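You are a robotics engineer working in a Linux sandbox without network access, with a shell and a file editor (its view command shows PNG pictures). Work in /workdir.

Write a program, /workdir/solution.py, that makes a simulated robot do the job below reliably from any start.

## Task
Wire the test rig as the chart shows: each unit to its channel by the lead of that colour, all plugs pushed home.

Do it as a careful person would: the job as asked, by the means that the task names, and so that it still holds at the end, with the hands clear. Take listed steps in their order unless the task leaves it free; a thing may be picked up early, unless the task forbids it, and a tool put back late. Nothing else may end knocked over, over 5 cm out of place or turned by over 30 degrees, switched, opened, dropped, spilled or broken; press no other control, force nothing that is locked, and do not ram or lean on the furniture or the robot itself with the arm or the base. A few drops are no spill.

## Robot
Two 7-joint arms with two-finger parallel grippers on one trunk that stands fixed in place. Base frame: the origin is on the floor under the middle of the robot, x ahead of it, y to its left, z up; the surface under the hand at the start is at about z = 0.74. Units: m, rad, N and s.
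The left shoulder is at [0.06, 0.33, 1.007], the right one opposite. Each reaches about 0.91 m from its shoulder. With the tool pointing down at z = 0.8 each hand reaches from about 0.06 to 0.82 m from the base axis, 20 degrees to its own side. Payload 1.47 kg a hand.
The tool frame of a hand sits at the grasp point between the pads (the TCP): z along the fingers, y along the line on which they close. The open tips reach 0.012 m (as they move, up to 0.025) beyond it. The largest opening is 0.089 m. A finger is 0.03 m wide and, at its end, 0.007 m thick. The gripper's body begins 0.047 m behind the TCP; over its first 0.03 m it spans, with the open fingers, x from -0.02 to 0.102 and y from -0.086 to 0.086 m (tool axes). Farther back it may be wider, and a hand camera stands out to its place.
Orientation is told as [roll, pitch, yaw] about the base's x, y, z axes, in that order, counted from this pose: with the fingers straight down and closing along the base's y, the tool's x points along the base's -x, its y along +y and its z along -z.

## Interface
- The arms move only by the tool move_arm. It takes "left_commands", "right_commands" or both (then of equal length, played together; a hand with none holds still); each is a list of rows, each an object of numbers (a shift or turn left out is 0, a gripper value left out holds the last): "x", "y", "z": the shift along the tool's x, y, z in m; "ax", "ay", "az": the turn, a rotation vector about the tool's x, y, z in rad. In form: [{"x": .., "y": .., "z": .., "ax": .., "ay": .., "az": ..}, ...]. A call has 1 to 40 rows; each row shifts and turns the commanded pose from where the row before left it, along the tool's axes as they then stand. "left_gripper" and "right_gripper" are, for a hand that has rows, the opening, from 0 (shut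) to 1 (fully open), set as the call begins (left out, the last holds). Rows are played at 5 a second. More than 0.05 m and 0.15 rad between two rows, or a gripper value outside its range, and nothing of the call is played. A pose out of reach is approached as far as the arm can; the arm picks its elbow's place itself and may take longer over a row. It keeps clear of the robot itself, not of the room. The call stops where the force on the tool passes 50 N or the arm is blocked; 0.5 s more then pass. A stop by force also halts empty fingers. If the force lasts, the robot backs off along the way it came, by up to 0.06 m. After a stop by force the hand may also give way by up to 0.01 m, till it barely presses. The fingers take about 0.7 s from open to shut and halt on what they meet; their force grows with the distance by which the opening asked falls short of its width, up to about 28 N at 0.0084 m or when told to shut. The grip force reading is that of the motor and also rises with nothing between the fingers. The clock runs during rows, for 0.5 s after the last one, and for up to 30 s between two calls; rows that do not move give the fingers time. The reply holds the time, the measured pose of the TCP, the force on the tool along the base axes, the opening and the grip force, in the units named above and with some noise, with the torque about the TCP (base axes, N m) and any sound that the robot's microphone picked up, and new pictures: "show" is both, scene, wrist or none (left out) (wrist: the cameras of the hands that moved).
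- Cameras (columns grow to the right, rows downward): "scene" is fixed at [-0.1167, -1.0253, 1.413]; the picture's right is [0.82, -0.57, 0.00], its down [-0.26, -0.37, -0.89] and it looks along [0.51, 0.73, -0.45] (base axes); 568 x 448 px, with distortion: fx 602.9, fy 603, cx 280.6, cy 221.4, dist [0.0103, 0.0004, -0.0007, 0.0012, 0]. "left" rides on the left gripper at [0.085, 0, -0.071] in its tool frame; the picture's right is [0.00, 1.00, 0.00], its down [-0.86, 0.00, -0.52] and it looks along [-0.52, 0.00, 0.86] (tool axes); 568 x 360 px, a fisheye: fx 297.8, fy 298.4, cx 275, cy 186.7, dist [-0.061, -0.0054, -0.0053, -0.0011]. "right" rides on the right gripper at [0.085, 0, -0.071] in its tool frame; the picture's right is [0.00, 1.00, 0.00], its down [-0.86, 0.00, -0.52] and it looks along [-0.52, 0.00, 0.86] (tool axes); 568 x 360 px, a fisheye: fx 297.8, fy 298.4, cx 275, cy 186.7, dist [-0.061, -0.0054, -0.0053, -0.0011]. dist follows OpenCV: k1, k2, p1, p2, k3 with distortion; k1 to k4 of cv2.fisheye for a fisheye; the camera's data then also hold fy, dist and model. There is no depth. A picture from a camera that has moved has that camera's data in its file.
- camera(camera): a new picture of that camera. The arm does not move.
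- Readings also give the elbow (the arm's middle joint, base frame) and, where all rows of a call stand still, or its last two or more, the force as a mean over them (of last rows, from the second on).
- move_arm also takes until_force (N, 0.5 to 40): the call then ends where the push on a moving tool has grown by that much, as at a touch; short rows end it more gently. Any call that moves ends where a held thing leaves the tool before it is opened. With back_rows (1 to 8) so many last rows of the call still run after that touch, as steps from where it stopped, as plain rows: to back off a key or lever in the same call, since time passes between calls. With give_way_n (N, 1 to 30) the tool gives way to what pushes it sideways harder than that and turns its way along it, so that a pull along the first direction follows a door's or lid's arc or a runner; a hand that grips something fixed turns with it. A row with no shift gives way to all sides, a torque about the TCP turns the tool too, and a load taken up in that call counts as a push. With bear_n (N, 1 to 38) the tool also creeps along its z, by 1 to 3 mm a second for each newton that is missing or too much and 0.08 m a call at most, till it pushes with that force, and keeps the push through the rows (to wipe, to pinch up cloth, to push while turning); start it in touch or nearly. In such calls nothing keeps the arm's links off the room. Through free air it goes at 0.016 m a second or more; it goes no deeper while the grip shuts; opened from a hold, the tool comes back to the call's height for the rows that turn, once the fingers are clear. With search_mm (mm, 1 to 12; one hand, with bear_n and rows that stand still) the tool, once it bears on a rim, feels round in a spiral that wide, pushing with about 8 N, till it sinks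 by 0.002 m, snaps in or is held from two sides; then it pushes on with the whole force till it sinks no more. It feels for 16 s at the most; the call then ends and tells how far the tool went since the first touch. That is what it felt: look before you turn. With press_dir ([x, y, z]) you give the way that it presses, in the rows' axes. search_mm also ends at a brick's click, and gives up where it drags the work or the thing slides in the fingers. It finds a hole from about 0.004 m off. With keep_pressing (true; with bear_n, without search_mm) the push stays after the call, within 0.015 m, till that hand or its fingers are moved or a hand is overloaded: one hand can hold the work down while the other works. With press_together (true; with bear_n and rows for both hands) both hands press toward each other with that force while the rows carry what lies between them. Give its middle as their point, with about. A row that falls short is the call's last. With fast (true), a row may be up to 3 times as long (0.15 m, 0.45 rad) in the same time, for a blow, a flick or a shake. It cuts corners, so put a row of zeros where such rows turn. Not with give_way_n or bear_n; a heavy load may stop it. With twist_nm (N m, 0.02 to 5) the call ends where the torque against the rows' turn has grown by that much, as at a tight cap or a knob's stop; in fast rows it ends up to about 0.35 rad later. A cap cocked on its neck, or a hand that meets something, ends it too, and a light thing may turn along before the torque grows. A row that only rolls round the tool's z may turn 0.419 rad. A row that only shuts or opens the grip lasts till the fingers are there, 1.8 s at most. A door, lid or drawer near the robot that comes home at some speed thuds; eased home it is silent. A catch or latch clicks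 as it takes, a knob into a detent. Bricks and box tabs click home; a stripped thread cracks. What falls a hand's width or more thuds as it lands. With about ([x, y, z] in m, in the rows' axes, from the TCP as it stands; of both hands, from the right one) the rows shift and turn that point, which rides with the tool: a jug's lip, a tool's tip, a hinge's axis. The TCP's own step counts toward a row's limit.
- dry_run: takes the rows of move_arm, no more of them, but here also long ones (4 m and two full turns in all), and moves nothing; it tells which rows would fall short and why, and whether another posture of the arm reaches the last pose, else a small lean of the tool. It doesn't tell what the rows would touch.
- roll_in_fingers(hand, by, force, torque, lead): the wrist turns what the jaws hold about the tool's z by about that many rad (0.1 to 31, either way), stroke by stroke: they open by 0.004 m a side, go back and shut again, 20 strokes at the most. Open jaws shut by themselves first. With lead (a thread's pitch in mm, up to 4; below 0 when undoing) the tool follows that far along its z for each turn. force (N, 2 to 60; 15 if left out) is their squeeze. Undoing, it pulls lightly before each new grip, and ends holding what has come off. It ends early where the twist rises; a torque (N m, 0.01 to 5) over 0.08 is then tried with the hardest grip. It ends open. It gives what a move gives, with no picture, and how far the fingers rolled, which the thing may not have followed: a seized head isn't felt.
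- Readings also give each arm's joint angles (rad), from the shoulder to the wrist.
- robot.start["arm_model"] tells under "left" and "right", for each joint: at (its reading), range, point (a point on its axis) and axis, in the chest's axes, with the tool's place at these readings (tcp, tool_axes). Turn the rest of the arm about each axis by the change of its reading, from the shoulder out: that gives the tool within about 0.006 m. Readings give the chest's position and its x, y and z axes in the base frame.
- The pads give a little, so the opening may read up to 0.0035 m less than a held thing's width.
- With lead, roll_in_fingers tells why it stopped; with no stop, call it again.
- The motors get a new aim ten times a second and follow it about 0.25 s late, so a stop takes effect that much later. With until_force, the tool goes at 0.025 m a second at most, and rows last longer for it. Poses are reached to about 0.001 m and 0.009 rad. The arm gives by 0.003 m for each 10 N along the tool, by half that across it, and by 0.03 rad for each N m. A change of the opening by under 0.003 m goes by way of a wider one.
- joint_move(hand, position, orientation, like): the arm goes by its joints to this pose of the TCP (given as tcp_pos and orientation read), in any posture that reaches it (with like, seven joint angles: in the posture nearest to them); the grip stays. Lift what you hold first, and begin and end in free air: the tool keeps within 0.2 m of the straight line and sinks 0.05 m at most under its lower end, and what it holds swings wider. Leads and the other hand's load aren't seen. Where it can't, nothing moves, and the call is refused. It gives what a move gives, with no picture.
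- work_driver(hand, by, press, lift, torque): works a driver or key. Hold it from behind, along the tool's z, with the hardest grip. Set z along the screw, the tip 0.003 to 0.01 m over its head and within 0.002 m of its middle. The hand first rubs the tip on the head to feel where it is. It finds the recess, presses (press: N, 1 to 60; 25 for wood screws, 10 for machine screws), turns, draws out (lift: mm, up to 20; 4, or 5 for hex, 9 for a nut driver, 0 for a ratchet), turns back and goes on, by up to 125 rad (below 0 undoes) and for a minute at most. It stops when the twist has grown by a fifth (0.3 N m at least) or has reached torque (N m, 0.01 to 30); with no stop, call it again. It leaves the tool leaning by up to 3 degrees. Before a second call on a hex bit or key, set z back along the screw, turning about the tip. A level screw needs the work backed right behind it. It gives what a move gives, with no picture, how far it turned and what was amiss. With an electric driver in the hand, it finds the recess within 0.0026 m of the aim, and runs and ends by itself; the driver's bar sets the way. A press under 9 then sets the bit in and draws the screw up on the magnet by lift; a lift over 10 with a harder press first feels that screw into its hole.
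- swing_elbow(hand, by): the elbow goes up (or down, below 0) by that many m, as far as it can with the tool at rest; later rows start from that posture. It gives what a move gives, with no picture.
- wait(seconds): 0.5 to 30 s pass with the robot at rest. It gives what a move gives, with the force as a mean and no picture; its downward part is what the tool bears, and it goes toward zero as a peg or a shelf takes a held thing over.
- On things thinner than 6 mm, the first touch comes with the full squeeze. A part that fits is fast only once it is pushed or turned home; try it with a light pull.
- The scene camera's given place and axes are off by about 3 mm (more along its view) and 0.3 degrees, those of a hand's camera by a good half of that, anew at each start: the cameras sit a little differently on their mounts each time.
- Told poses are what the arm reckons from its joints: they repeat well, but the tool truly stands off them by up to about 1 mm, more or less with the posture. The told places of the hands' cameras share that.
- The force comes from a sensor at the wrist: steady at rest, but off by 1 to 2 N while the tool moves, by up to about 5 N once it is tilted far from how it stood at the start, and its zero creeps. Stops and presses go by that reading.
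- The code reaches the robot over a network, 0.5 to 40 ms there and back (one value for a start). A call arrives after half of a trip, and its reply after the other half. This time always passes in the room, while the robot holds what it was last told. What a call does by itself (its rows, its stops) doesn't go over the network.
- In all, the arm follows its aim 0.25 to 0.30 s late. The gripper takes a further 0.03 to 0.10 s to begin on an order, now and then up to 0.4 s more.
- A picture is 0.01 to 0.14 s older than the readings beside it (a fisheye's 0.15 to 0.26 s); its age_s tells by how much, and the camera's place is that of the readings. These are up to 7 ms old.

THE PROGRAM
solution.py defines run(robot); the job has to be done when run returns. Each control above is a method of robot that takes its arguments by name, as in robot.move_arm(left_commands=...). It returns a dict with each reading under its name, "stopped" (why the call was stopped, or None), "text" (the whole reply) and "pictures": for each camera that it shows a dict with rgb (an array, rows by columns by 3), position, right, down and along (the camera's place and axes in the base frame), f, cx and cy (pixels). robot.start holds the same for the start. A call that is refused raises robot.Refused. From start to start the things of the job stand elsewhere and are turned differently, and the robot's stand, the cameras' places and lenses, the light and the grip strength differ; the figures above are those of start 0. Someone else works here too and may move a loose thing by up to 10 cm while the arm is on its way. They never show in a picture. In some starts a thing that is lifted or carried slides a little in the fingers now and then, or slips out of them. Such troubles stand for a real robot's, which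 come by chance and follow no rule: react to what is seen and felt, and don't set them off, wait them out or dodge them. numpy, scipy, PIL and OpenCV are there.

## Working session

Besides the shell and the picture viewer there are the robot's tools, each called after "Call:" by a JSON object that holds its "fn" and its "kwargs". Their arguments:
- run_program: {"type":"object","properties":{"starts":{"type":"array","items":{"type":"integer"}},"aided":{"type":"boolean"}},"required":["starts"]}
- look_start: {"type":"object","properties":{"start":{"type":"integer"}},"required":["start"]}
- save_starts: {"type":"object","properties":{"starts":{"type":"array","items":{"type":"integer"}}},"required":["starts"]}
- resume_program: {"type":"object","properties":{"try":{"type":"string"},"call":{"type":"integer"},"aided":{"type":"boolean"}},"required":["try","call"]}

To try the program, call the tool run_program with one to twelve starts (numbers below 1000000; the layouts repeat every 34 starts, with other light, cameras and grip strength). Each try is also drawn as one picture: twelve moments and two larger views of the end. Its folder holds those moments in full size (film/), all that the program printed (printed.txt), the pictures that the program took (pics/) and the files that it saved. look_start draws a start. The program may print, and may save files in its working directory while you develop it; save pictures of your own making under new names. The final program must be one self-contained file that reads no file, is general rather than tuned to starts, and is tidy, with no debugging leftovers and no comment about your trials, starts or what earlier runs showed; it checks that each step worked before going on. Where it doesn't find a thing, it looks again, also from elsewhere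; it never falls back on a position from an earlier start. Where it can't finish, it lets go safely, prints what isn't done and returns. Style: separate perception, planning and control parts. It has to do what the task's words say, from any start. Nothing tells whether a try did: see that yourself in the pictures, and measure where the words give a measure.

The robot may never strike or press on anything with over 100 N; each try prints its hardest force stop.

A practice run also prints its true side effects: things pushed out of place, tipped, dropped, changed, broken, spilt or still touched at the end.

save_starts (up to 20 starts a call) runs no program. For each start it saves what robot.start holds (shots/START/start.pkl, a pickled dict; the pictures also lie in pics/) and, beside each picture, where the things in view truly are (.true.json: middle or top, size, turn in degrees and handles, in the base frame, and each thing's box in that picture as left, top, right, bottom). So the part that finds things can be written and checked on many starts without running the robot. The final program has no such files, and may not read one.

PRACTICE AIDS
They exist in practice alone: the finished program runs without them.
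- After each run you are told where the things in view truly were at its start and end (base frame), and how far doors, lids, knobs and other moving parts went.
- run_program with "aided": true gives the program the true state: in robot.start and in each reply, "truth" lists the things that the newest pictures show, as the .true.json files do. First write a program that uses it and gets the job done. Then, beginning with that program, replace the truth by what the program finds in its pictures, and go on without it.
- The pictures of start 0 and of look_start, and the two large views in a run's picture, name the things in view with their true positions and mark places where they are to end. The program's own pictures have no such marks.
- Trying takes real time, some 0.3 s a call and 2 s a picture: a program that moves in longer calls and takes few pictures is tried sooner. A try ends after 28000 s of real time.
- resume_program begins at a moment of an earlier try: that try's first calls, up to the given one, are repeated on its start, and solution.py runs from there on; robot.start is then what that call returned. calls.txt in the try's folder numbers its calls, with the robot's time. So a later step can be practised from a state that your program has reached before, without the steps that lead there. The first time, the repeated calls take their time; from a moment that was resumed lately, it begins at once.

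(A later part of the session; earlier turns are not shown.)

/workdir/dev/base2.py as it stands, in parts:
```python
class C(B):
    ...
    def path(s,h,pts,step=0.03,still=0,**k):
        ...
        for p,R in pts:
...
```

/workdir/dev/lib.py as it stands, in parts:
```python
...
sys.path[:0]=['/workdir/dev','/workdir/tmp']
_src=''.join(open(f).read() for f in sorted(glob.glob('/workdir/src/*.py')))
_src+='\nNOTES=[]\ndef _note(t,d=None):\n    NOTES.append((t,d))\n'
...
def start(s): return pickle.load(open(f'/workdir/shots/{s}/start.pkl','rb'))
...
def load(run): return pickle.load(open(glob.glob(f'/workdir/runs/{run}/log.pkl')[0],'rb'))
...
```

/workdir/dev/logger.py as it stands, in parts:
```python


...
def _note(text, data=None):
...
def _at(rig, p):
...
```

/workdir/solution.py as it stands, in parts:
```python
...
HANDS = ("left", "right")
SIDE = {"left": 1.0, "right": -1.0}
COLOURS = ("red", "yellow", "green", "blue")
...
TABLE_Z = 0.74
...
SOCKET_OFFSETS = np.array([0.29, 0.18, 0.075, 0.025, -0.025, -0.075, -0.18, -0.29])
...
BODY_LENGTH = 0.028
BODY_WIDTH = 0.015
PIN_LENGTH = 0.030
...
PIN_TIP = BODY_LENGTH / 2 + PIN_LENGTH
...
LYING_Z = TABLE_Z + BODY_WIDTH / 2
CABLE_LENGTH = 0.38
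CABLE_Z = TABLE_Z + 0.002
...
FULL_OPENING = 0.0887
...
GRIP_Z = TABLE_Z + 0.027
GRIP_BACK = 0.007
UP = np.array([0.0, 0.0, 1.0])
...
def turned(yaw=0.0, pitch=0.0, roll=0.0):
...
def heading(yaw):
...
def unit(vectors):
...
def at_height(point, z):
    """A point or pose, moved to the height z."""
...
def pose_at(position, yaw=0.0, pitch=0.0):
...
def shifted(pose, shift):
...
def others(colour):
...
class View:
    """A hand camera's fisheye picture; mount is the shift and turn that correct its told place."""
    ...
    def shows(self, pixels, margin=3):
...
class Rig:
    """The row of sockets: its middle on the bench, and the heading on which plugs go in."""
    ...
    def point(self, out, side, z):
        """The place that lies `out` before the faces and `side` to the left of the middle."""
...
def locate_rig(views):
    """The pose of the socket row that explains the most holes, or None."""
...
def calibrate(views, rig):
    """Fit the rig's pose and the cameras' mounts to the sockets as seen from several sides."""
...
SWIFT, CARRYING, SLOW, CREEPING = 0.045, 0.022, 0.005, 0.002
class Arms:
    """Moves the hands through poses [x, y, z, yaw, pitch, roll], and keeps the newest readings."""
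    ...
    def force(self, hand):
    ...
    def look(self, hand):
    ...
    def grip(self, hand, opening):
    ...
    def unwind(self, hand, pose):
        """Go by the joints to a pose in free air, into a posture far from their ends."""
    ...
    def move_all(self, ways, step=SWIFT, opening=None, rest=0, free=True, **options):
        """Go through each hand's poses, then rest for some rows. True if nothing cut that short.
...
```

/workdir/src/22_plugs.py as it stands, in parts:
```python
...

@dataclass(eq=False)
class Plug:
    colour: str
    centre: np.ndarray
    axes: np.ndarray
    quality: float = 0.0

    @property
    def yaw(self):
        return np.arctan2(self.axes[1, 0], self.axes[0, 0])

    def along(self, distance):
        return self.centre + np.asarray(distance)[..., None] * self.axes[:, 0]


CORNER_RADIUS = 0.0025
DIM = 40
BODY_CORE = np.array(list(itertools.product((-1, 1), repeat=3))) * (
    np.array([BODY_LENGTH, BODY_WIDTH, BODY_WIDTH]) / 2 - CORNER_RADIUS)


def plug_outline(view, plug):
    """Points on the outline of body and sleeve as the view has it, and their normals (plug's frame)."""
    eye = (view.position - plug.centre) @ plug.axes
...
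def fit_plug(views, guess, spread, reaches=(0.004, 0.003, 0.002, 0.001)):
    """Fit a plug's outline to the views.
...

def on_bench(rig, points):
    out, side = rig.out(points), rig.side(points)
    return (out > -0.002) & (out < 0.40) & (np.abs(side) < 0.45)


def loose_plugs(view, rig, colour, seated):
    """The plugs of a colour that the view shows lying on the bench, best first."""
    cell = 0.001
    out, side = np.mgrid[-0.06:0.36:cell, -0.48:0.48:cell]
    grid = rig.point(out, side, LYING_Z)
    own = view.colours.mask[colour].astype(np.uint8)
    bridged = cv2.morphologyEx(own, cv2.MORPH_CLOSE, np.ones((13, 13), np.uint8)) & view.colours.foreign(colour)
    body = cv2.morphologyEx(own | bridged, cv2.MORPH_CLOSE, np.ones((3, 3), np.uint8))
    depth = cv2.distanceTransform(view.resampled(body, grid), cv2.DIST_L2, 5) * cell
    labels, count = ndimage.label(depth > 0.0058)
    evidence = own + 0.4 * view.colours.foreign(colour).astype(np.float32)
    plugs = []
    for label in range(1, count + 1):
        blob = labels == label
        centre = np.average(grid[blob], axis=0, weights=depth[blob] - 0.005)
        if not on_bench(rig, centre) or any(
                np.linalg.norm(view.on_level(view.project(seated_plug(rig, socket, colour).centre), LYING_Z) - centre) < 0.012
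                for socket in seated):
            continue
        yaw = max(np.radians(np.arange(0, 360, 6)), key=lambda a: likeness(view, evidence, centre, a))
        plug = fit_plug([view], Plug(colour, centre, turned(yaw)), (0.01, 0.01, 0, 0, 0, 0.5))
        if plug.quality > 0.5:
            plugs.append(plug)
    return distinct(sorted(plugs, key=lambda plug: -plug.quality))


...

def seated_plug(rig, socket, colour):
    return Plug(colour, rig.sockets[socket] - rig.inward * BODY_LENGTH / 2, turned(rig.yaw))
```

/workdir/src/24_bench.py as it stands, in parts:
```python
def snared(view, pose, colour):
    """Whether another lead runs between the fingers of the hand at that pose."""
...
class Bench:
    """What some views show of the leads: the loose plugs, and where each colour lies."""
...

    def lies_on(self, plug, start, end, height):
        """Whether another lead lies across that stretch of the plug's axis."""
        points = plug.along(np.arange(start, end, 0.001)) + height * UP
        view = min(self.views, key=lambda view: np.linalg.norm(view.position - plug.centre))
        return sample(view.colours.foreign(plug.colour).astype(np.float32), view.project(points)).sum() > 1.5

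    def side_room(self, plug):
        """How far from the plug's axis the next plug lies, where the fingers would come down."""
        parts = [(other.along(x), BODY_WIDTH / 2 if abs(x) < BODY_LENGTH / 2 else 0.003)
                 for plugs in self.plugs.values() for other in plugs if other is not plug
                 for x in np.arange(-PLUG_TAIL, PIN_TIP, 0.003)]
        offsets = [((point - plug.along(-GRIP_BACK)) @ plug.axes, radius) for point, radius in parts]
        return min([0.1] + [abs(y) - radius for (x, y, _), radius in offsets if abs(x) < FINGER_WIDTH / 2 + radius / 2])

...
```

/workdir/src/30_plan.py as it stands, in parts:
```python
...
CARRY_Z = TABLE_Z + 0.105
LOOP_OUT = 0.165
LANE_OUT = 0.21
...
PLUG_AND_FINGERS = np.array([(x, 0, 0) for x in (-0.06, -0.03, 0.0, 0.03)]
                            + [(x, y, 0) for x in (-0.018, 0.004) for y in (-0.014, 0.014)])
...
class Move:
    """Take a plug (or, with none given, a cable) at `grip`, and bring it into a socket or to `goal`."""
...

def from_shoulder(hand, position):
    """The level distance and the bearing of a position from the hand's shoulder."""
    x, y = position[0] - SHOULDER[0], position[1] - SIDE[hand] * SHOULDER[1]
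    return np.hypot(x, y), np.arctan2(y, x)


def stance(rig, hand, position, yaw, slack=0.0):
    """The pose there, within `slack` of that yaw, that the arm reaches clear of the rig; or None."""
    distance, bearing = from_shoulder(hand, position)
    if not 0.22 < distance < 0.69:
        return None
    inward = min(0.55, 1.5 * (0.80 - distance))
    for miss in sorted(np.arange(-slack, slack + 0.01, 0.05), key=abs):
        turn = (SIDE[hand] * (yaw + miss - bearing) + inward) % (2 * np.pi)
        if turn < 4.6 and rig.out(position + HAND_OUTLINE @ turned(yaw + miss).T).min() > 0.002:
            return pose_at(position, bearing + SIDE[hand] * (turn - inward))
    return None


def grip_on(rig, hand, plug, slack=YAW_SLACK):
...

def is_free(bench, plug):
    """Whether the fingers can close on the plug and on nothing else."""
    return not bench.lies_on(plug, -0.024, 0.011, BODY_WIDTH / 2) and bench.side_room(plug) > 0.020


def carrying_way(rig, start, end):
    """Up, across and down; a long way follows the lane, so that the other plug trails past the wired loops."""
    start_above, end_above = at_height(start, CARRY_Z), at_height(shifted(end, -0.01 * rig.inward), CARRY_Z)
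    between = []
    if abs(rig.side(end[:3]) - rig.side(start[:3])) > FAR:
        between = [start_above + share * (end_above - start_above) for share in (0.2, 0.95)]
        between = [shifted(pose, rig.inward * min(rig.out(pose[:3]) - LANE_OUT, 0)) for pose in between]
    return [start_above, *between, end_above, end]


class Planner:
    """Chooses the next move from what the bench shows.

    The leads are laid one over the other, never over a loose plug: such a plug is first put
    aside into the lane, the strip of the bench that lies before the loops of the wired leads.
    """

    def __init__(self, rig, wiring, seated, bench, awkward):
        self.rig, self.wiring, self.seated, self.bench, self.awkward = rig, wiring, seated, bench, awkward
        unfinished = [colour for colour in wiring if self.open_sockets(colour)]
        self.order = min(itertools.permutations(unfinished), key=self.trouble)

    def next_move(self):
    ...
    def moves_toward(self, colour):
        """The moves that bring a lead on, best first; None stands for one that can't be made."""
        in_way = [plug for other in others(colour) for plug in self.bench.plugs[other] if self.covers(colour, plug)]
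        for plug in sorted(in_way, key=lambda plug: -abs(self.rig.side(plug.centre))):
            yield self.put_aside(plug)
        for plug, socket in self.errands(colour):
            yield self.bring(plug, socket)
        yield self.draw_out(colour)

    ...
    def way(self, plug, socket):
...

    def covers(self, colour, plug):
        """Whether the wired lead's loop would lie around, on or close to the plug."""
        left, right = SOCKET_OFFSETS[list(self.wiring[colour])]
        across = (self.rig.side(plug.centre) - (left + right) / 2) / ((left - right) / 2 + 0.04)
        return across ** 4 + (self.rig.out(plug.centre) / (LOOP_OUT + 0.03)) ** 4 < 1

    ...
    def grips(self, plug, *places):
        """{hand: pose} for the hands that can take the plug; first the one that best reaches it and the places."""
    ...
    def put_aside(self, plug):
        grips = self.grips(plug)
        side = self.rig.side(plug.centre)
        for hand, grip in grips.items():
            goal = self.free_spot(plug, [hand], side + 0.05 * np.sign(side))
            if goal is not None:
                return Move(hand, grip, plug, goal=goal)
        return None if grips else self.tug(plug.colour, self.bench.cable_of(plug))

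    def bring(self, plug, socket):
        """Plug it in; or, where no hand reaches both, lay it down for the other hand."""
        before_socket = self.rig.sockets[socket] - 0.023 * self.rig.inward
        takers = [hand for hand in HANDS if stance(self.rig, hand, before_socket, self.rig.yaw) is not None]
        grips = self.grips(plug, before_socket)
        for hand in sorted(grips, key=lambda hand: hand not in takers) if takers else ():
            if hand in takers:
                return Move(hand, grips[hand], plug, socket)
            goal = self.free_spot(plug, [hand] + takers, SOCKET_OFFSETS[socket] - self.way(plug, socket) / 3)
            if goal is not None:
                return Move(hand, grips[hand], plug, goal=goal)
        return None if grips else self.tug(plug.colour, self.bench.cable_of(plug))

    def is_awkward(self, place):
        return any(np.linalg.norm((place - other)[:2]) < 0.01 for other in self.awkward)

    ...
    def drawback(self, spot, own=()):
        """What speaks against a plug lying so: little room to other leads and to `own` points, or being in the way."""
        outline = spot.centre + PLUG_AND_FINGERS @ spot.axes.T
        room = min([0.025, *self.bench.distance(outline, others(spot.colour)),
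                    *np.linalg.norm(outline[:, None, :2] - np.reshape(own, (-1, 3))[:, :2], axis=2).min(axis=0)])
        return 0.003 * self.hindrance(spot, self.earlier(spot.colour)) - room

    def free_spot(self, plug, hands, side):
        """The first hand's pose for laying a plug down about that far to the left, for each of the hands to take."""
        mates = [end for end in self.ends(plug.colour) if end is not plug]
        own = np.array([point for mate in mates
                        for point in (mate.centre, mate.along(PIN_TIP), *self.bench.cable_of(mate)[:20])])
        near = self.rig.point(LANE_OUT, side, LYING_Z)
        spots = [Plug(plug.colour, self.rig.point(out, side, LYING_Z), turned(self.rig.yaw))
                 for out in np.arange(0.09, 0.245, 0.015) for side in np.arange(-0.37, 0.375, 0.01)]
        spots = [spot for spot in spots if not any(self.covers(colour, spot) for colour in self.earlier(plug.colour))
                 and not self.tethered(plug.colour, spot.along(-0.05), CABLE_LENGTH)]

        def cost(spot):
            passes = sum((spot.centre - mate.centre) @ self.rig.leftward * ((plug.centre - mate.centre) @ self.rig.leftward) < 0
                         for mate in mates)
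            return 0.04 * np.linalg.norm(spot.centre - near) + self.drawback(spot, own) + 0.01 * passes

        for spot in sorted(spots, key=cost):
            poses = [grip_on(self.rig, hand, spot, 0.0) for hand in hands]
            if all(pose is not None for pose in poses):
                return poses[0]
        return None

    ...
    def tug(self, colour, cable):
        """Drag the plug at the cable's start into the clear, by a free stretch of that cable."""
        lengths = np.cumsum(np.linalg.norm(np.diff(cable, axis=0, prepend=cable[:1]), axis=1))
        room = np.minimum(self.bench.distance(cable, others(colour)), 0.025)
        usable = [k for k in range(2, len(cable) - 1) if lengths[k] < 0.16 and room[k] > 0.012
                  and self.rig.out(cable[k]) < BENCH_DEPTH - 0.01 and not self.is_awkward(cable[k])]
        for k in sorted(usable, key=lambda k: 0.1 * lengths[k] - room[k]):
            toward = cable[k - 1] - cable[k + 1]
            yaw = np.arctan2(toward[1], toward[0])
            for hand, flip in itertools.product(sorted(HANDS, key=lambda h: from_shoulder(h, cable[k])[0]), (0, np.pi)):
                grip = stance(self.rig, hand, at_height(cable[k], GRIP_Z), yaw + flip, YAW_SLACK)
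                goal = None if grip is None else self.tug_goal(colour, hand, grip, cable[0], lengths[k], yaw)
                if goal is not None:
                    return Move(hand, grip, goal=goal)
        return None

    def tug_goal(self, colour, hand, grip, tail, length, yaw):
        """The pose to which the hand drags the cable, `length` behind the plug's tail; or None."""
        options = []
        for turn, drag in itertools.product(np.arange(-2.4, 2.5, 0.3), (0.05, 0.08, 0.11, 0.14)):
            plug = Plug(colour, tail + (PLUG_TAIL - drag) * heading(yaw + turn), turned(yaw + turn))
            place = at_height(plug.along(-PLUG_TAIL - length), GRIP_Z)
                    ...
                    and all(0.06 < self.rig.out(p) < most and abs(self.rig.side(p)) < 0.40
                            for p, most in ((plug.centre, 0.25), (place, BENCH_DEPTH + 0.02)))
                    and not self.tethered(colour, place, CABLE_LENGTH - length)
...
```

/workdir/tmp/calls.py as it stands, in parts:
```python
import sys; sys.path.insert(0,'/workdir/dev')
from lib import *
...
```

View /workdir/tmp/a.png

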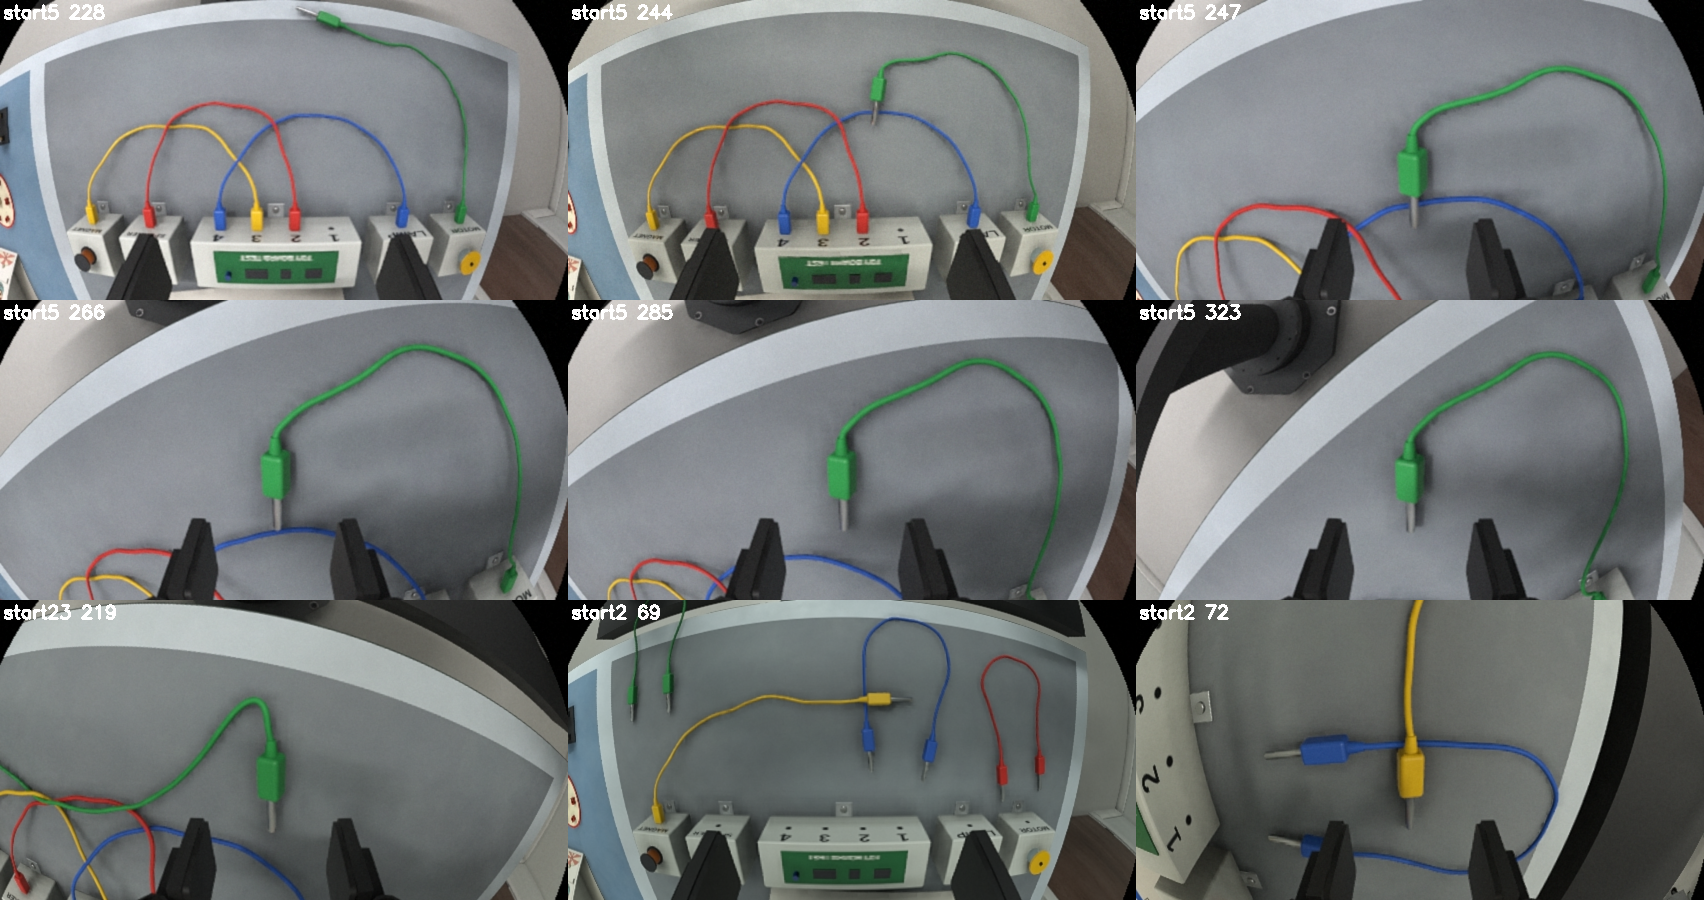

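```bash
cd /workdir && python3 - <<'E'
def edit(p,*pairs):
    s=open('/workdir/src/'+p).read()
    for a,b in zip(pairs[::2],pairs[1::2]):
        assert s.count(a)==1,(p,a,s.count(a))
        s=s.replace(a,b)
    open('/workdir/src/'+p,'w').write(s)
open('/workdir/dev/ed.py','w').write('''def edit(p,*pairs):
    s=open('/workdir/src/'+p).read()
    for a,b in zip(pairs[::2],pairs[1::2]):
        if isinstance(a,tuple):
            i=s.index(a[0]); j=s.index(a[1],i) if a[1] else len(s); s=s[:i]+b+s[j:]; continue
        assert s.count(a)==1,(p,a,s.count(a))
        s=s.replace(a,b)
    open('/workdir/src/'+p,'w').write(s)
''')
import sys; sys.path.insert(0,'/workdir/dev')
from ed import edit
edit('22_plugs.py',
'''* self.axes[:, 0]
''','''* self.axes[:, 0]

    def around(self, offsets):
        """Places given as level offsets ahead and to the left of the plug."""
        return self.centre + offsets @ turned(self.yaw).T

    @property
    def on_edge(self):
        """Whether the cable's twist has rolled the body off its flat side."""
        return np.abs(self.axes[2, 1:]).min() > 0.25
''',
'''DIM = 40
''','''DIM = 40
FLAT, ASKEW = (0.01, 0.01, 0, 0, 0, 0.5), (0.01, 0.01, 0.002, 0.3, 0.06, 0.3)
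''',
'''(0.01, 0.01, 0, 0, 0, 0.5))
        if plug.quality > 0.5:''','''FLAT)
        if plug.quality < 0.75:
            plug = refitted([view], plug)
        if plug.quality > 0.55:''',
'''def on_bench(''','''def refitted(views, plug):
    """Fit the plug afresh, allowing for it to lie raised, tilted or on an edge."""
    fits = [fit_plug(views, Plug(plug.colour, plug.centre, turned(plug.yaw, 0.0, roll)), ASKEW) for roll in (0.0, 0.5, -0.5)]
    return max(fits, key=lambda fit: fit.quality - 0.03 * fit.on_edge)


def on_bench(''',
'''    return Plug(colour, rig.sockets[socket] - rig.inward * BODY_LENGTH / 2, turned(rig.yaw))
''','''    return Plug(colour, rig.sockets[socket] - rig.inward * (BODY_LENGTH / 2 + gap), turned(rig.yaw))


def socket_gap(view, rig, socket, colour):
    """How far the plug of that colour stands out of the socket; None if the view shows none there."""
    plug = max((fit_plug([view], seated_plug(rig, socket, colour, gap), (0.01, 0.002, 0, 0.5, 0, 0))
                for gap in (0.0, 0.007, 0.014, 0.021)), key=lambda fit: fit.quality)
    _note(f'gap {socket} {rig.out(plug.centre) - BODY_LENGTH / 2:.4f} q {plug.quality:.2f}')
    return rig.out(plug.centre) - BODY_LENGTH / 2 if plug.quality > 0.4 else None
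''',
'def seated_plug(rig, socket, colour):','def seated_plug(rig, socket, colour, gap=0.0):')
edit('24_bench.py','@ plug.axes, radius)','@ turned(plug.yaw), radius)',
'''    def lies_on(''','''    def nearest(self, point, colour):
        """The middle of that lead's cable where it passes closest to the point; None if it isn't near."""
        tree = self._places[colour]
        distance, index = tree.query(at_height(point, CABLE_Z))
        return tree.data[tree.query_ball_point(tree.data[index], 0.008)].mean(axis=0) if distance < 0.025 else None

    def lies_on(''')
edit('30_plan.py',
('@dataclass\nclass Move','def from_shoulder'),'''@dataclass
class Carry:
    """Take a plug at `grip` and bring it into a socket, or lay it down at `goal`. Its mate may trail behind."""
    hand: str
    plug: Plug
    grip: np.ndarray
    trails: bool
    socket: int = None
    goal: np.ndarray = None


@dataclass
class Tug:
    """Take a cable at `grip` and drag it to `goal`."""
    hand: str
    colour: str
    grip: np.ndarray
    goal: np.ndarray


''',
('def carrying_way','class Planner'),'''def carrying_way(rig, start, end, trails):
    """Up, across and down; along the lane where the other plug trails, so that it passes the wired loops."""
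    start_above, end_above = at_height(start, CARRY_Z), at_height(shifted(end, -0.01 * rig.inward), CARRY_Z)
    lane = []
    for share, out in ((0.2, LANE_OUT - 0.01), (0.95, LANE_OUT - 0.045)) if trails else ():
        pose = start_above + share * (end_above - start_above)
        lane.append(shifted(pose, rig.inward * (rig.out(pose[:3]) - out)))
    return [start_above, *lane, end_above, end]


''',
'''bench, awkward):
        self.rig, self.wiring, self.seated, self.bench, self.awkward = rig, wiring, seated, bench, awkward
''','''bench, awkward, laid):
        """awkward: places where a grip failed; laid: the colours of the plugs laid down so far."""
        self.rig, self.wiring, self.seated, self.bench = rig, wiring, seated, bench
        self.awkward, self.laid = awkward, laid
''',
'''        in_way = [plug for other in others(colour) for plug in self.bench.plugs[other] if self.covers(colour, plug)]
''','''        in_way = [plug for other in others(colour) for plug in self.bench.plugs[other]
                  if self.covers(colour, plug) and self.laid.count(other) < 4]
''',
'def covers(self, colour, plug):','def covers(self, colour, plug, margin=0.0):',
'/ 2 + 0.04)\n','/ 2 + 0.04 + margin)\n','(LOOP_OUT + 0.03)','(LOOP_OUT + 0.025 + margin)',
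'self.covers(colour, spot) for','self.covers(colour, spot, 0.015) for',
'''                return Move(hand, grip, plug, goal=goal)''','''                return Carry(hand, plug, grip, self.trails(plug, goal), goal=goal)''',
'Move(hand, grips[hand], plug, socket)','Carry(hand, plug, grips[hand], self.trails(plug, before_socket), socket)',
'Move(hand, grips[hand], plug, goal=goal)','Carry(hand, plug, grips[hand], self.trails(plug, goal), goal=goal)',
'Move(hand, grip, goal=goal)','Tug(hand, colour, grip, goal)',
'''    def is_awkward(''','''    def trails(self, plug, goal):
        return any(np.linalg.norm(mate.centre - goal[:3]) > CABLE_LENGTH
                   for mate in self.bench.plugs[plug.colour] if mate is not plug)

    def is_awkward(''',
'spot.centre + PLUG_AND_FINGERS @ spot.axes.T','spot.around(PLUG_AND_FINGERS)',
'np.arange(0.09, 0.245, 0.015)','np.arange(0.09, 0.23, 0.015)',
'((plug.centre, 0.25),','((plug.centre, 0.235),')
E
cat > src/45_hands.py <<'E'
# ======================================================================
# Control: taking, laying down and plugging in
# ======================================================================

HOVER_Z = TABLE_Z + 0.105
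CLEAR_Z = TABLE_Z + 0.21
LOOKING, TAKING, LETTING_GO = 0.05, 0.033, 0.028
UNDER_FINGERS = np.array([(x, y, 0) for x in (-0.02, -0.012, -0.004, 0.005) for y in (-0.02, -0.012, 0.012, 0.02)])

# A held plug is told by its pin's tip: ahead of, beside and above the grasp point.
USUAL_TIP = np.array([GRIP_BACK + PIN_TIP, 0.0, LYING_Z - GRIP_Z])


class Hand:
    """What one hand can do at the rig."""

    def __init__(self, arms, name, rig):
        self.arms, self.name, self.rig = arms, name, rig

    @property
    def aim(self):
        return self.arms.aim[self.name]

    @property
    def pose(self):
        return self.arms.pose(self.name)

    @property
    def opening(self):
        return self.arms.opening(self.name)

    def move(self, *poses, **options):
        return self.arms.move(self.name, *poses, **options)

    def feel(self, *poses, force=4, step=SLOW, **options):
        """Go through the poses. False where the hand met something on the way."""
        return self.move(*poses, step=step, until_force=force, free=False, **options)

    def look_from(self, *poses, **options):
        self.move(*poses, rest=2, **options)
        return self.arms.look(self.name)

    def hover(self, pose):
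        far = np.linalg.norm(pose[:2] - self.aim[:2]) > 0.15 and self.aim[2] > CLEAR_Z - 0.02
        heights = (CLEAR_Z, HOVER_Z) if far else (HOVER_Z,)
        return self.look_from(*(at_height(pose, z) for z in heights), opening=LOOKING)

    def let_go(self):
        """Open the fingers and rise, feeling for a cable that may have caught on them."""
        self.arms.grip(self.name, max(LETTING_GO, self.opening + 0.003))
        above = pose_at(at_height(self.aim[:3], HOVER_Z), self.aim[3])
        for turn in (0.0, 0.0, 1.5, 3.0, 0.0):
            self.move(above, step=CARRYING)
            above[3] = self.aim[3] if turn == 0 else self.rig.yaw + SIDE[self.name] * turn
            if self.feel(at_height(above, CLEAR_Z), force=6):
                return
            _note('HOOKED')

    def close_at(self, grip, opening, colour):
        """Come down and shut the fingers. False where they met something too high up, or caught another lead."""
        self.move(at_height(grip, HOVER_Z - 0.01), shifted(grip, 0.025 * UP), step=0.012, opening=opening)
        if not self.feel(grip):
            if self.aim[2] > grip[2] + 0.006:
                return False
            self.move(shifted(self.aim, 0.001 * UP), free=False)
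        self.arms.grip(self.name, 0.0)
        return not snared(self.arms.look(self.name), self.pose, colour)

    def take(self, plug, grip, bench):
        """Take the plug by its body. Gives its tip's place in the hand, or None with the hand empty and clear."""
        opening = float(np.clip(2 * (bench.side_room(plug) - 0.011), 0.021, TAKING))
        over_cable = bench.distance(plug.around(UNDER_FINGERS), others(plug.colour)).min() < 0.006
        raised = max(plug.centre[2] - LYING_Z - 0.002, 0.0035 if over_cable else 0.0)
        closed = self.close_at(shifted(grip, raised * UP), opening, plug.colour)
        _note(f'closed {closed} opening {self.opening} z {self.pose[2]} raised {raised:.4f} pre {opening:.3f}')
        if not closed or not -0.002 < self.opening - BODY_WIDTH < (0.006 if plug.on_edge else 0.002):
            self.let_go()
            return None
        ahead = heading(self.pose[3])
        tip_z = plug.along(PIN_TIP)[2]
        tip_z = LYING_Z + 0.0003 if abs(tip_z - LYING_Z) < 0.0015 else tip_z
        tip = np.array([(plug.centre - self.pose[:3]) @ ahead + PIN_TIP, 0.0, tip_z - self.pose[2]])
        if bench.lies_on(plug, 0.011, PIN_TIP + 0.004, 0.004):
            _note('slide back')
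            self.feel(shifted(self.aim, 0.002 * UP - 0.04 * ahead), force=8)
        return tip

    def carry(self, goal, trails=False):
        """False where the plug slipped or the hand didn't get there."""
        done = self.move(*carrying_way(self.rig, self.aim, goal, trails), step=CARRYING, rest=1) and self.opening > 0.01
        done or _note(f'CARRY FAILED opening {self.opening} {self.arms.reading["stopped"]}')
        return done

    def lay_down(self, goal, trails=False):
        self.carry(shifted(goal, 0.015 * UP), trails)
        self.set_down()

    def set_down(self):
        """Lower what the fingers still hold to the bench, by the shortest way, and let go."""
        if self.opening > 0.002:
            place = shifted(self.aim, min(self.rig.out(self.aim[:3]) - 0.09, 0.0) * self.rig.inward)
            self.move(at_height(place, GRIP_Z + 0.015), step=CARRYING)
            self.feel(at_height(self.aim, GRIP_Z))
        self.let_go()

    def tug(self, grip, goal, colour):
        """Drag a lead along the bench by its cable. False if the fingers didn't get it, or it stuck."""
        dragged = self.close_at(shifted(grip, -0.0005 * UP), 0.018, colour) and 0.0008 < self.opening < 0.009
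        _note(f'tug caught {dragged} {self.opening}')
        if dragged:
            dragged = self.feel(shifted(self.aim, 0.02 * UP), shifted(goal, 0.02 * UP), force=10)
            _note(f'tug dragged {dragged} {self.arms.reading["stopped"]}')
            self.feel(at_height(self.aim, GRIP_Z + 0.004))
        self.let_go()
        return dragged

    def facing(self, socket, tip, depth):
        """The pose at which the pin's tip is that deep in the socket."""
        return pose_at(self.rig.sockets[socket] + depth * self.rig.inward - turned(self.rig.yaw) @ tip, self.rig.yaw)

    def depth(self, tip):
        return tip[0] - self.rig.out(self.pose[:3])

    def plug_in(self, socket, tip):
        """From just before the socket: find the hole and push the plug home; else draw it back."""
        self.move(self.facing(socket, tip, -0.006), step=SLOW)
        if not self.feel(self.facing(socket, tip, 0.008), force=6, step=CREEPING):
            _note(f'touch {self.depth(tip):.4f}')
            self.move(rest=2, bear_n=12, press_dir=[-1, 0, 0], search_mm=7, free=False)
            _note(f'searched {self.depth(tip):.4f} {self.arms.heard}')
        if "snap" in self.arms.heard or self.depth(tip) > 0.005 and self.push_home(tip):
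            return True
        if self.depth(tip) > 0.014:
            _note('REGRIP')
            pose, tip = self.facing(socket, USUAL_TIP, min(self.depth(tip), PIN_LENGTH)), USUAL_TIP
            self.arms.grip(self.name, LETTING_GO)
            self.feel(pose)
            self.arms.grip(self.name, 0.0)
            if self.opening > 0.01 and self.push_home(tip):
                return True
        self.feel(shifted(self.aim, -(self.depth(tip) + 0.02) * self.rig.inward), force=30)
        return False

    def push_home(self, tip):
        """Push till the plug snaps in; where it binds, push again and give way to the sides."""
        for options in ({"force": 22}, {"force": 28, "give_way_n": 1.5}):
            self.feel(shifted(self.aim, (PIN_LENGTH + 0.012 - self.depth(tip)) * self.rig.inward), step=CREEPING, **options)
            _note(f'pushed depth {self.depth(tip):.4f} heard {self.arms.heard} force {self.arms.force(self.name)}')
            if "snap" in self.arms.heard:
                return True
        return False

    def press_again(self, socket, gap):
        """Take a plug that stands out of its socket, and push it home."""
        pose = self.facing(socket, USUAL_TIP, PIN_LENGTH - gap)
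        self.move(at_height(pose, CLEAR_Z), at_height(pose, HOVER_Z), opening=LETTING_GO)
        if self.feel(pose):
            self.arms.grip(self.name, 0.0)
            self.push_home(USUAL_TIP)
        self.let_go()


E
cat > src/50_job.py <<'E'
# ======================================================================
# The job
# ======================================================================

# Viewpoints as (out, side, z, pitch) at the rig; those of the survey are mirrored for the right hand, with a yaw.
SURVEY = (((0.08, 0.20, 0.89, -0.3), -0.3), ((0.06, 0.235, 0.87, -0.5), 0.0),
          ((0.055, 0.18, 0.82, 0.0), 0.0), ((0.07, 0.17, 0.86, -0.2), 0.6))
CHANNEL_VIEW = (0.09, 0.0, 0.92, -0.5)
CHART_VIEWS = ((0.07, 0.0, 1.02, -0.8), (0.05, 0.07, 1.04, -0.75), (0.05, -0.07, 1.04, -0.75), (0.02, 0.0, 1.0, -0.85))
SOCKET_GROUPS = ((0, 1), (2, 3, 4, 5), (6, 7))
MOST_MOVES = 45


class Unfinished(Exception):
    """The job can't go on."""


class Job:
    def __init__(self, robot):
        self.arms = Arms(robot)
        self.views = [View(robot.start["pictures"][hand], hand) for hand in HANDS]
        self.rig = self.wiring = self.hand = None
        self.seated, self.awkward, self.laid = {}, [], []

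    def do(self):
        self.find_rig()
        self.survey()
        self.read_chart()
        for _ in range(MOST_MOVES):
            if len(self.seated) < len(SOCKET_OFFSETS):
                self.make_move()
            elif self.inspect():
                return
        raise Unfinished("it didn't work in many tries")

    def find_rig(self):
        self.rig = locate_rig(self.views)
        for x, pitch in ((0.38, 0.0), (0.45, -0.2), (0.38, -0.4)):
            if self.rig is None:
                self.arms.move_all({hand: [pose_at((x, SIDE[hand] * 0.2, 1.0), 0.0, pitch)] for hand in HANDS}, rest=2)
                self.views = [self.arms.look(hand) for hand in HANDS]
                self.rig = locate_rig(self.views)
        if self.rig is None:
            raise Unfinished("the rig isn't to be seen")

    def survey(self):
        """Look at the sockets from close by, to learn just where they are and how the cameras sit."""
        for (out, side, z, pitch), yaw in SURVEY:
            self.arms.move_all({hand: [self.viewpoint(out, SIDE[hand] * side, z, pitch, SIDE[hand] * yaw)]
                                for hand in HANDS}, rest=2)
            self.views += [self.arms.look(hand) for hand in HANDS]
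        self.rig, self.arms.mounts = calibrate(self.views, self.rig)
        _note('rig', (self.rig.origin, self.rig.yaw, self.arms.mounts))
        self.views = [View(view.picture, view.hand, self.arms.mounts[view.hand]) for view in self.views]
        self.arms.move_all({hand: [at_height(self.arms.aim[hand], CLEAR_Z)] for hand in HANDS})
        self.use(nearer_hand(self.rig.origin))

    def viewpoint(self, out, side, z, pitch, yaw=0.0):
        return pose_at(self.rig.point(out, side, z), self.rig.yaw + yaw, pitch)

    def read_chart(self):
        self.views.append(self.hand.look_from(self.viewpoint(*CHANNEL_VIEW)))
        for place in CHART_VIEWS:
            self.views.append(self.hand.look_from(self.viewpoint(*place)))
            self.wiring = read_chart(self.views[-1], self.views, self.rig)
            if self.wiring:
                return
        raise Unfinished("the chart can't be read")

    def withdraw(self, hand):
        if self.arms.aim[hand][2] < CLEAR_Z - 0.01:
            self.arms.move(hand, at_height(self.arms.aim[hand], CLEAR_Z), step=CARRYING)
        self.arms.unwind(hand, pose_at((0.30, SIDE[hand] * 0.47, 1.05), SIDE[hand] * 0.85))

    def use(self, hand):
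        """One hand works at a time; the other waits at its own side."""
        if self.hand is None or self.hand.name != hand:
            self.withdraw(next(other for other in HANDS if other != hand))
            self.hand = Hand(self.arms, hand, self.rig)

    def look_over(self):
        """See the whole bench from above, and each half from closer by if a plug is missing."""
        name = self.hand.name
        side = next(side for side in SIDE[name] * np.arange(0.0, 0.5, 0.02)
                    if from_shoulder(name, self.rig.point(0.12, side, 0))[0] < 0.57 or abs(side) > 0.2)
        self.arms.unwind(name, self.viewpoint(0.12, side, 1.05, 0.2))
        bench = Bench([self.hand.look_from(opening=FULL_OPENING)], self.rig, self.seated)
        for side in SIDE[name] * np.array([0.0, 0.22, -0.22]):
            if sum(map(len, bench.plugs.values())) + len(self.seated) < len(SOCKET_OFFSETS):
                _note('MISSING')
                place = self.viewpoint(0.16, side, 0.96, 0.2)
                self.use(nearer_hand(place))
                bench = Bench(bench.views + [self.hand.look_from(place, opening=FULL_OPENING)], self.rig, self.seated)
        _note('bench ' + str({c: [(round(float(self.rig.out(p.centre)), 3), round(float(self.rig.side(p.centre)), 3), round(float(p.yaw), 2)) for p in ps] for c, ps in bench.plugs.items() if ps}), dict(self.seated))
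        return bench

    def make_move(self):
        planner = Planner(self.rig, self.wiring, self.seated, self.look_over(), self.awkward, self.laid)
        move = planner.next_move()
        if move is None:
            if not self.awkward:
                raise Unfinished("no loose plug can be found and reached")
            self.awkward.clear()
            return
        _note(f'MOVE {"".join(c[0] for c in planner.order)} {move.hand} {"TUG" if isinstance(move, Tug) else move.plug.colour} {_at(self.rig, move.grip)} -> {move.socket if move.goal is None else _at(self.rig, move.goal)}')
        self.use(move.hand)
        if isinstance(move, Tug):
            self.tug(move)
        else:
            self.carry(move, planner)

    def close_look(self, move):
        """See the plug from beside and from above. Gives plug, grip and bench, or None if it can't be taken there."""
        plug, views = move.plug, []
        place = beside(self.rig, move.hand, move.grip)
        for _ in range(2):
            views.append(self.hand.hover(place))
            bench = Bench(views[-1:], self.rig, self.seated)
            shift, seen = min(((np.linalg.norm(seen.centre - plug.centre), seen) for seen in bench.plugs[plug.colour]),
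                              default=(1.0, None), key=lambda pair: pair[0])
            if shift > 0.03:
                _note('not under the hand')
                return None
            plug = refitted(views, triangulated(views, plug, seen)) if len(views) > 1 else seen
            place = grip_on(self.rig, move.hand, plug)
            if place is None:
                return None
        _note(f'hover q {plug.quality:.2f} room {bench.side_room(plug):.3f} free {is_free(bench, plug) and plug.quality > 0.5}', (plug.colour, plug.centre, plug.axes))
        return (plug, place, bench) if plug.quality > 0.5 and is_free(bench, plug) else None

    def carry(self, move, planner):
        sight = self.close_look(move)
        tip = sight and self.hand.take(*sight)
        if tip is None:
            self.awkward.append(move.plug.centre)
            self.hand.move(at_height(self.hand.aim, CLEAR_Z))
        elif move.socket is None:
            self.hand.lay_down(move.goal, move.trails)
            self.laid.append(move.plug.colour)
        elif not self.hand.carry(self.hand.facing(move.socket, tip, -0.012), move.trails):
            self.hand.set_down()
        elif (self.arms.look(move.hand), _note('before', (move.plug.colour, move.socket, tip))) and self.hand.plug_in(move.socket, tip):
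            self.seated[move.socket] = move.plug.colour
            self.hand.let_go()
        else:
            _note(f'INSERT FAILED opening {self.hand.opening}')
            spot = planner.free_spot(move.plug, [move.hand], SOCKET_OFFSETS[move.socket])
            self.hand.lay_down(move.grip if spot is None else spot)

    def tug(self, move):
        bench = Bench([self.hand.hover(move.grip)], self.rig, self.seated)
        cable = bench.nearest(move.grip[:3], move.colour)
        if cable is None or not self.hand.tug(pose_at(at_height(cable, GRIP_Z), move.grip[3]), move.goal, move.colour):
            self.awkward.append(move.grip[:3])
            self.hand.move(at_height(self.hand.aim, CLEAR_Z))

    def inspect(self):
        """Look at every socket, and press on a plug that stands out. True if all were home."""
        all_home = True
        for sockets in SOCKET_GROUPS[::int(SIDE[self.hand.name])]:
            gaps = dict.fromkeys(sockets)
            for out, pitch in ((0.03, 0.2), (0.08, 0.0)):
                if all(gap is not None and gap < 0.004 for gap in gaps.values()):
                    break
                place = self.viewpoint(out, SOCKET_OFFSETS[list(sockets)].mean(), 0.91, pitch)
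                self.use(nearer_hand(place))
                view = self.hand.look_from(at_height(place, CLEAR_Z), place, opening=FULL_OPENING)
                gaps.update({socket: socket_gap(view, self.rig, socket, self.seated[socket])
                             for socket, gap in gaps.items() if gap is None or gap >= 0.004})
            for socket, gap in gaps.items():
                if gap is None:
                    del self.seated[socket]
                elif gap >= 0.004:
                    self.hand.press_again(socket, gap)
                all_home = all_home and gap is not None and gap < 0.004
        return all_home

    def finish(self):
        """Leave both hands empty and clear."""
        if self.hand and self.hand.opening < LETTING_GO - 0.004:
            self.hand.set_down()
        for hand in HANDS:
            self.withdraw(hand)

    def left_undone(self):
        return [colour for colour in COLOURS if list(self.seated.values()).count(colour) < 2]


def run(robot):
    job = Job(robot)
    try:
        job.do()
        print("All four leads are wired as the chart shows.")
    except (Unfinished, robot.Refused) as reason:
        print(f"Not done: {reason}. Leads not wired: {', '.join(job.left_undone()) or 'none, but a plug stands out'}.")
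    job.finish()
E
python3 - <<'E'
import sys; sys.path.insert(0,'/workdir/dev')
from ed import edit
edit('30_plan.py','def stance(','''def nearer_hand(position):
    return min(HANDS, key=lambda hand: from_shoulder(hand, position)[0])


def stance(''',
'def is_free(','''def beside(rig, hand, grip):
    """A pose to one side of a grip, from which the hand's camera sees how high the plug lies."""
    poses = [shifted(grip, shift * heading(grip[3] + np.pi / 2)) for shift in (0.07, -0.07, 0.04, -0.04)]
    return next((pose for pose in poses if rig.out(pose[:3]) > 0.05
                 and stance(rig, hand, pose[:3], pose[3]) is not None), grip)


def is_free(''')
edit('22_plugs.py','def on_bench(','''def triangulated(views, *plugs):
    """The plug where the views' lines of sight to it meet; that is the last one given if they run alike."""
    lines = [np.eye(3) - np.outer(ray, ray) for ray in (unit(p.centre - v.position) for p, v in zip(plugs, views))]
    shift = np.linalg.solve(sum(lines) + 0.003 * np.eye(3),
                            sum(line @ (plug.centre - plugs[-1].centre) for line, plug in zip(lines, plugs)))
    return Plug(plugs[-1].colour, plugs[-1].centre + shift, plugs[-1].axes)


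def on_bench(''')
E
cat > dev/resume.py <<'E'
"""usage: resume.py RUN CALL HAND 'code' -> solution.py that restores the job's state and runs code"""
import sys,glob; sys.path.insert(0,'/workdir/dev')
from lib import *
d=load(sys.argv[1]); call=int(sys.argv[2]); o,y,m=[x for n,t,x in d['notes'] if t=='rig'][0]
B=[(n,x) for n,t,x in d['notes'] if t.startswith('bench')]; seated=([x for n,x in B if n<=call+2] or [{}])[-1]
s=''.join(open(f).read() for f in sorted(glob.glob('/workdir/src/*.py')))
body='\n'.join('    '+l for l in sys.argv[4].split('\n'))
s+=f'''
def run(robot):
    job=Job.__new__(Job); job.arms=arms=Arms(robot); job.rig=rig=Rig({o[0]},{o[1]},{y})
    arms.mounts={{h:np.array(v) for h,v in {({h:v.tolist() for h,v in m.items()})}.items()}}
    job.wiring={{'red': (3, 6), 'yellow': (4, 7), 'green': (0, 2), 'blue': (1, 5)}}
    job.seated,job.awkward,job.laid={({int(k):v for k,v in seated.items()})},[],[]
    job.hand=hand=Hand(arms,{sys.argv[3]!r},rig)
    job.find_rig=job.survey=job.read_chart=lambda: None
{body}
'''
open('/workdir/solution.py','w').write(s+open('/workdir/dev/logger.py').read())
E
python3 tmp/calls.py 010_start1 124 128 | cut -c1-120
python3 dev/resume.py 010_start1 127 left "
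def up(tag):
    ok=hand.feel(at_height(hand.aim,CLEAR_Z),force=6); print(tag,ok,hand.pose.round(3)); arms.look('left'); robot.camera(camera='scene'); return ok
a=hand.aim.copy()
if not up('plain'):
    hand.move(a,step=CARRYING,opening=FULL_OPENING); arms.look('left')
    if not up('open'):
        for t in (1.5,3.0):
            b=a.copy(); b[3]=t; b[2]=0.87
            hand.move(at_height(hand.aim,0.87),step=CARRYING); print(hand.move(b,twist_nm=0.5)); arms.look('left')
            if up(t): break
"
```

```text
124 184.2 move_ left lay_down/carry [0.45, 0.2006, 0.7818] [0.0, 0.6, -0.2] 0.0148  
125 185.3 move_ left lay_down/feel [0.4493, 0.2008, 0.7677] [0.1, 0.6, 0.9] 0.0148  
126 186.3 move_ left let_go/grip [0.4496, 0.2005, 0.7676] [-0.2, 0.6, -0.2] 0.0281  
127 187.7 move_ left lay_down/let_go [0.449, 0.2005, 0.8454] [-0.4, 0.4, 0.0] 0.0281  
128 189.9 move_ left look_over/rise [0.4517, 0.1989, 0.895] [9.9, -5.0, -18.3] 0.0245 stopped in row 3 (left hand): the 
```

Call:
{"fn": "resume_program", "kwargs": {"try": "010_start1", "call": 127}}

```text
start 1: the program ran to its end; ended at 200 s after 20 calls; force stops 0; side effects: rig green lead is still touched; picture: runs/012_start1/film.png
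truly, at the start (base frame, m): red lead middle [0.361, 0.313, 0.743]; red plug middle [0.488, 0.304, 0.747], turned -113.0 degrees; red plug middle [0.457, 0.23, 0.747], turned -113.0 degrees; blue lead middle [0.342, 0.126, 0.743]; blue plug middle [0.468, 0.136, 0.747], turned -104.0 degrees; blue plug middle [0.449, 0.059, 0.747], turned -104.0 degrees; yellow lead middle [0.338, -0.072, 0.743]; yellow plug middle [0.456, -0.025, 0.747], turned -87.0 degrees; yellow plug middle [0.46, -0.105, 0.747], turned -87.0 degrees; green lead middle [0.342, -0.219, 0.743]; green plug middle [0.457, -0.166, 0.747], turned -84.0 degrees; green plug middle [0.465, -0.246, 0.747], turned -84.0 degrees
truly, at the end (base frame, m): red lead middle [0.44, -0.018, 0.761]; red plug middle [0.552, 0.085, 0.78], turned -90.0 degrees; red plug middle [0.552, -0.12, 0.78], turned -90.0 degrees; blue lead middle [0.34, 0.157, 0.743]; blue plug middle [0.46, 0.201, 0.747], turned -91.0 degrees; blue plug middle [0.451, 0.06, 0.747], turned -122.0 degrees; yellow lead middle [0.34, 0.027, 0.743]; yellow plug middle [0.456, -0.01, 0.747], turned -121.0 degrees; yellow plug middle [0.445, -0.021, 0.747], turned -104.0 degrees; green lead middle [0.463, 0.243, 0.835]; green plug middle [0.551, 0.35, 0.781], turned -88.0 degrees; green plug middle [0.552, 0.136, 0.781], turned -92.0 degrees; pony middle [0.347, -0.524, 0.787], turned -90.0 degrees; pony middle [0.397, -0.524, 0.787], turned -90.0 degrees; pony middle [0.347, -0.59, 0.787], turned -90.0 degrees; pony middle [0.397, -0.59, 0.787], turned -90.0 degrees
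plain False [ 0.451  0.2    0.88   0.002 -0.002  0.002]
open False [ 0.448  0.2    0.867  0.002  0.    -0.003]
False
1.5 False [ 0.453  0.206  0.866  0.515 -0.012 -0.028]
False
3.0 False [ 0.459  0.214  0.865  0.735 -0.01  -0.054]
real time 53
```

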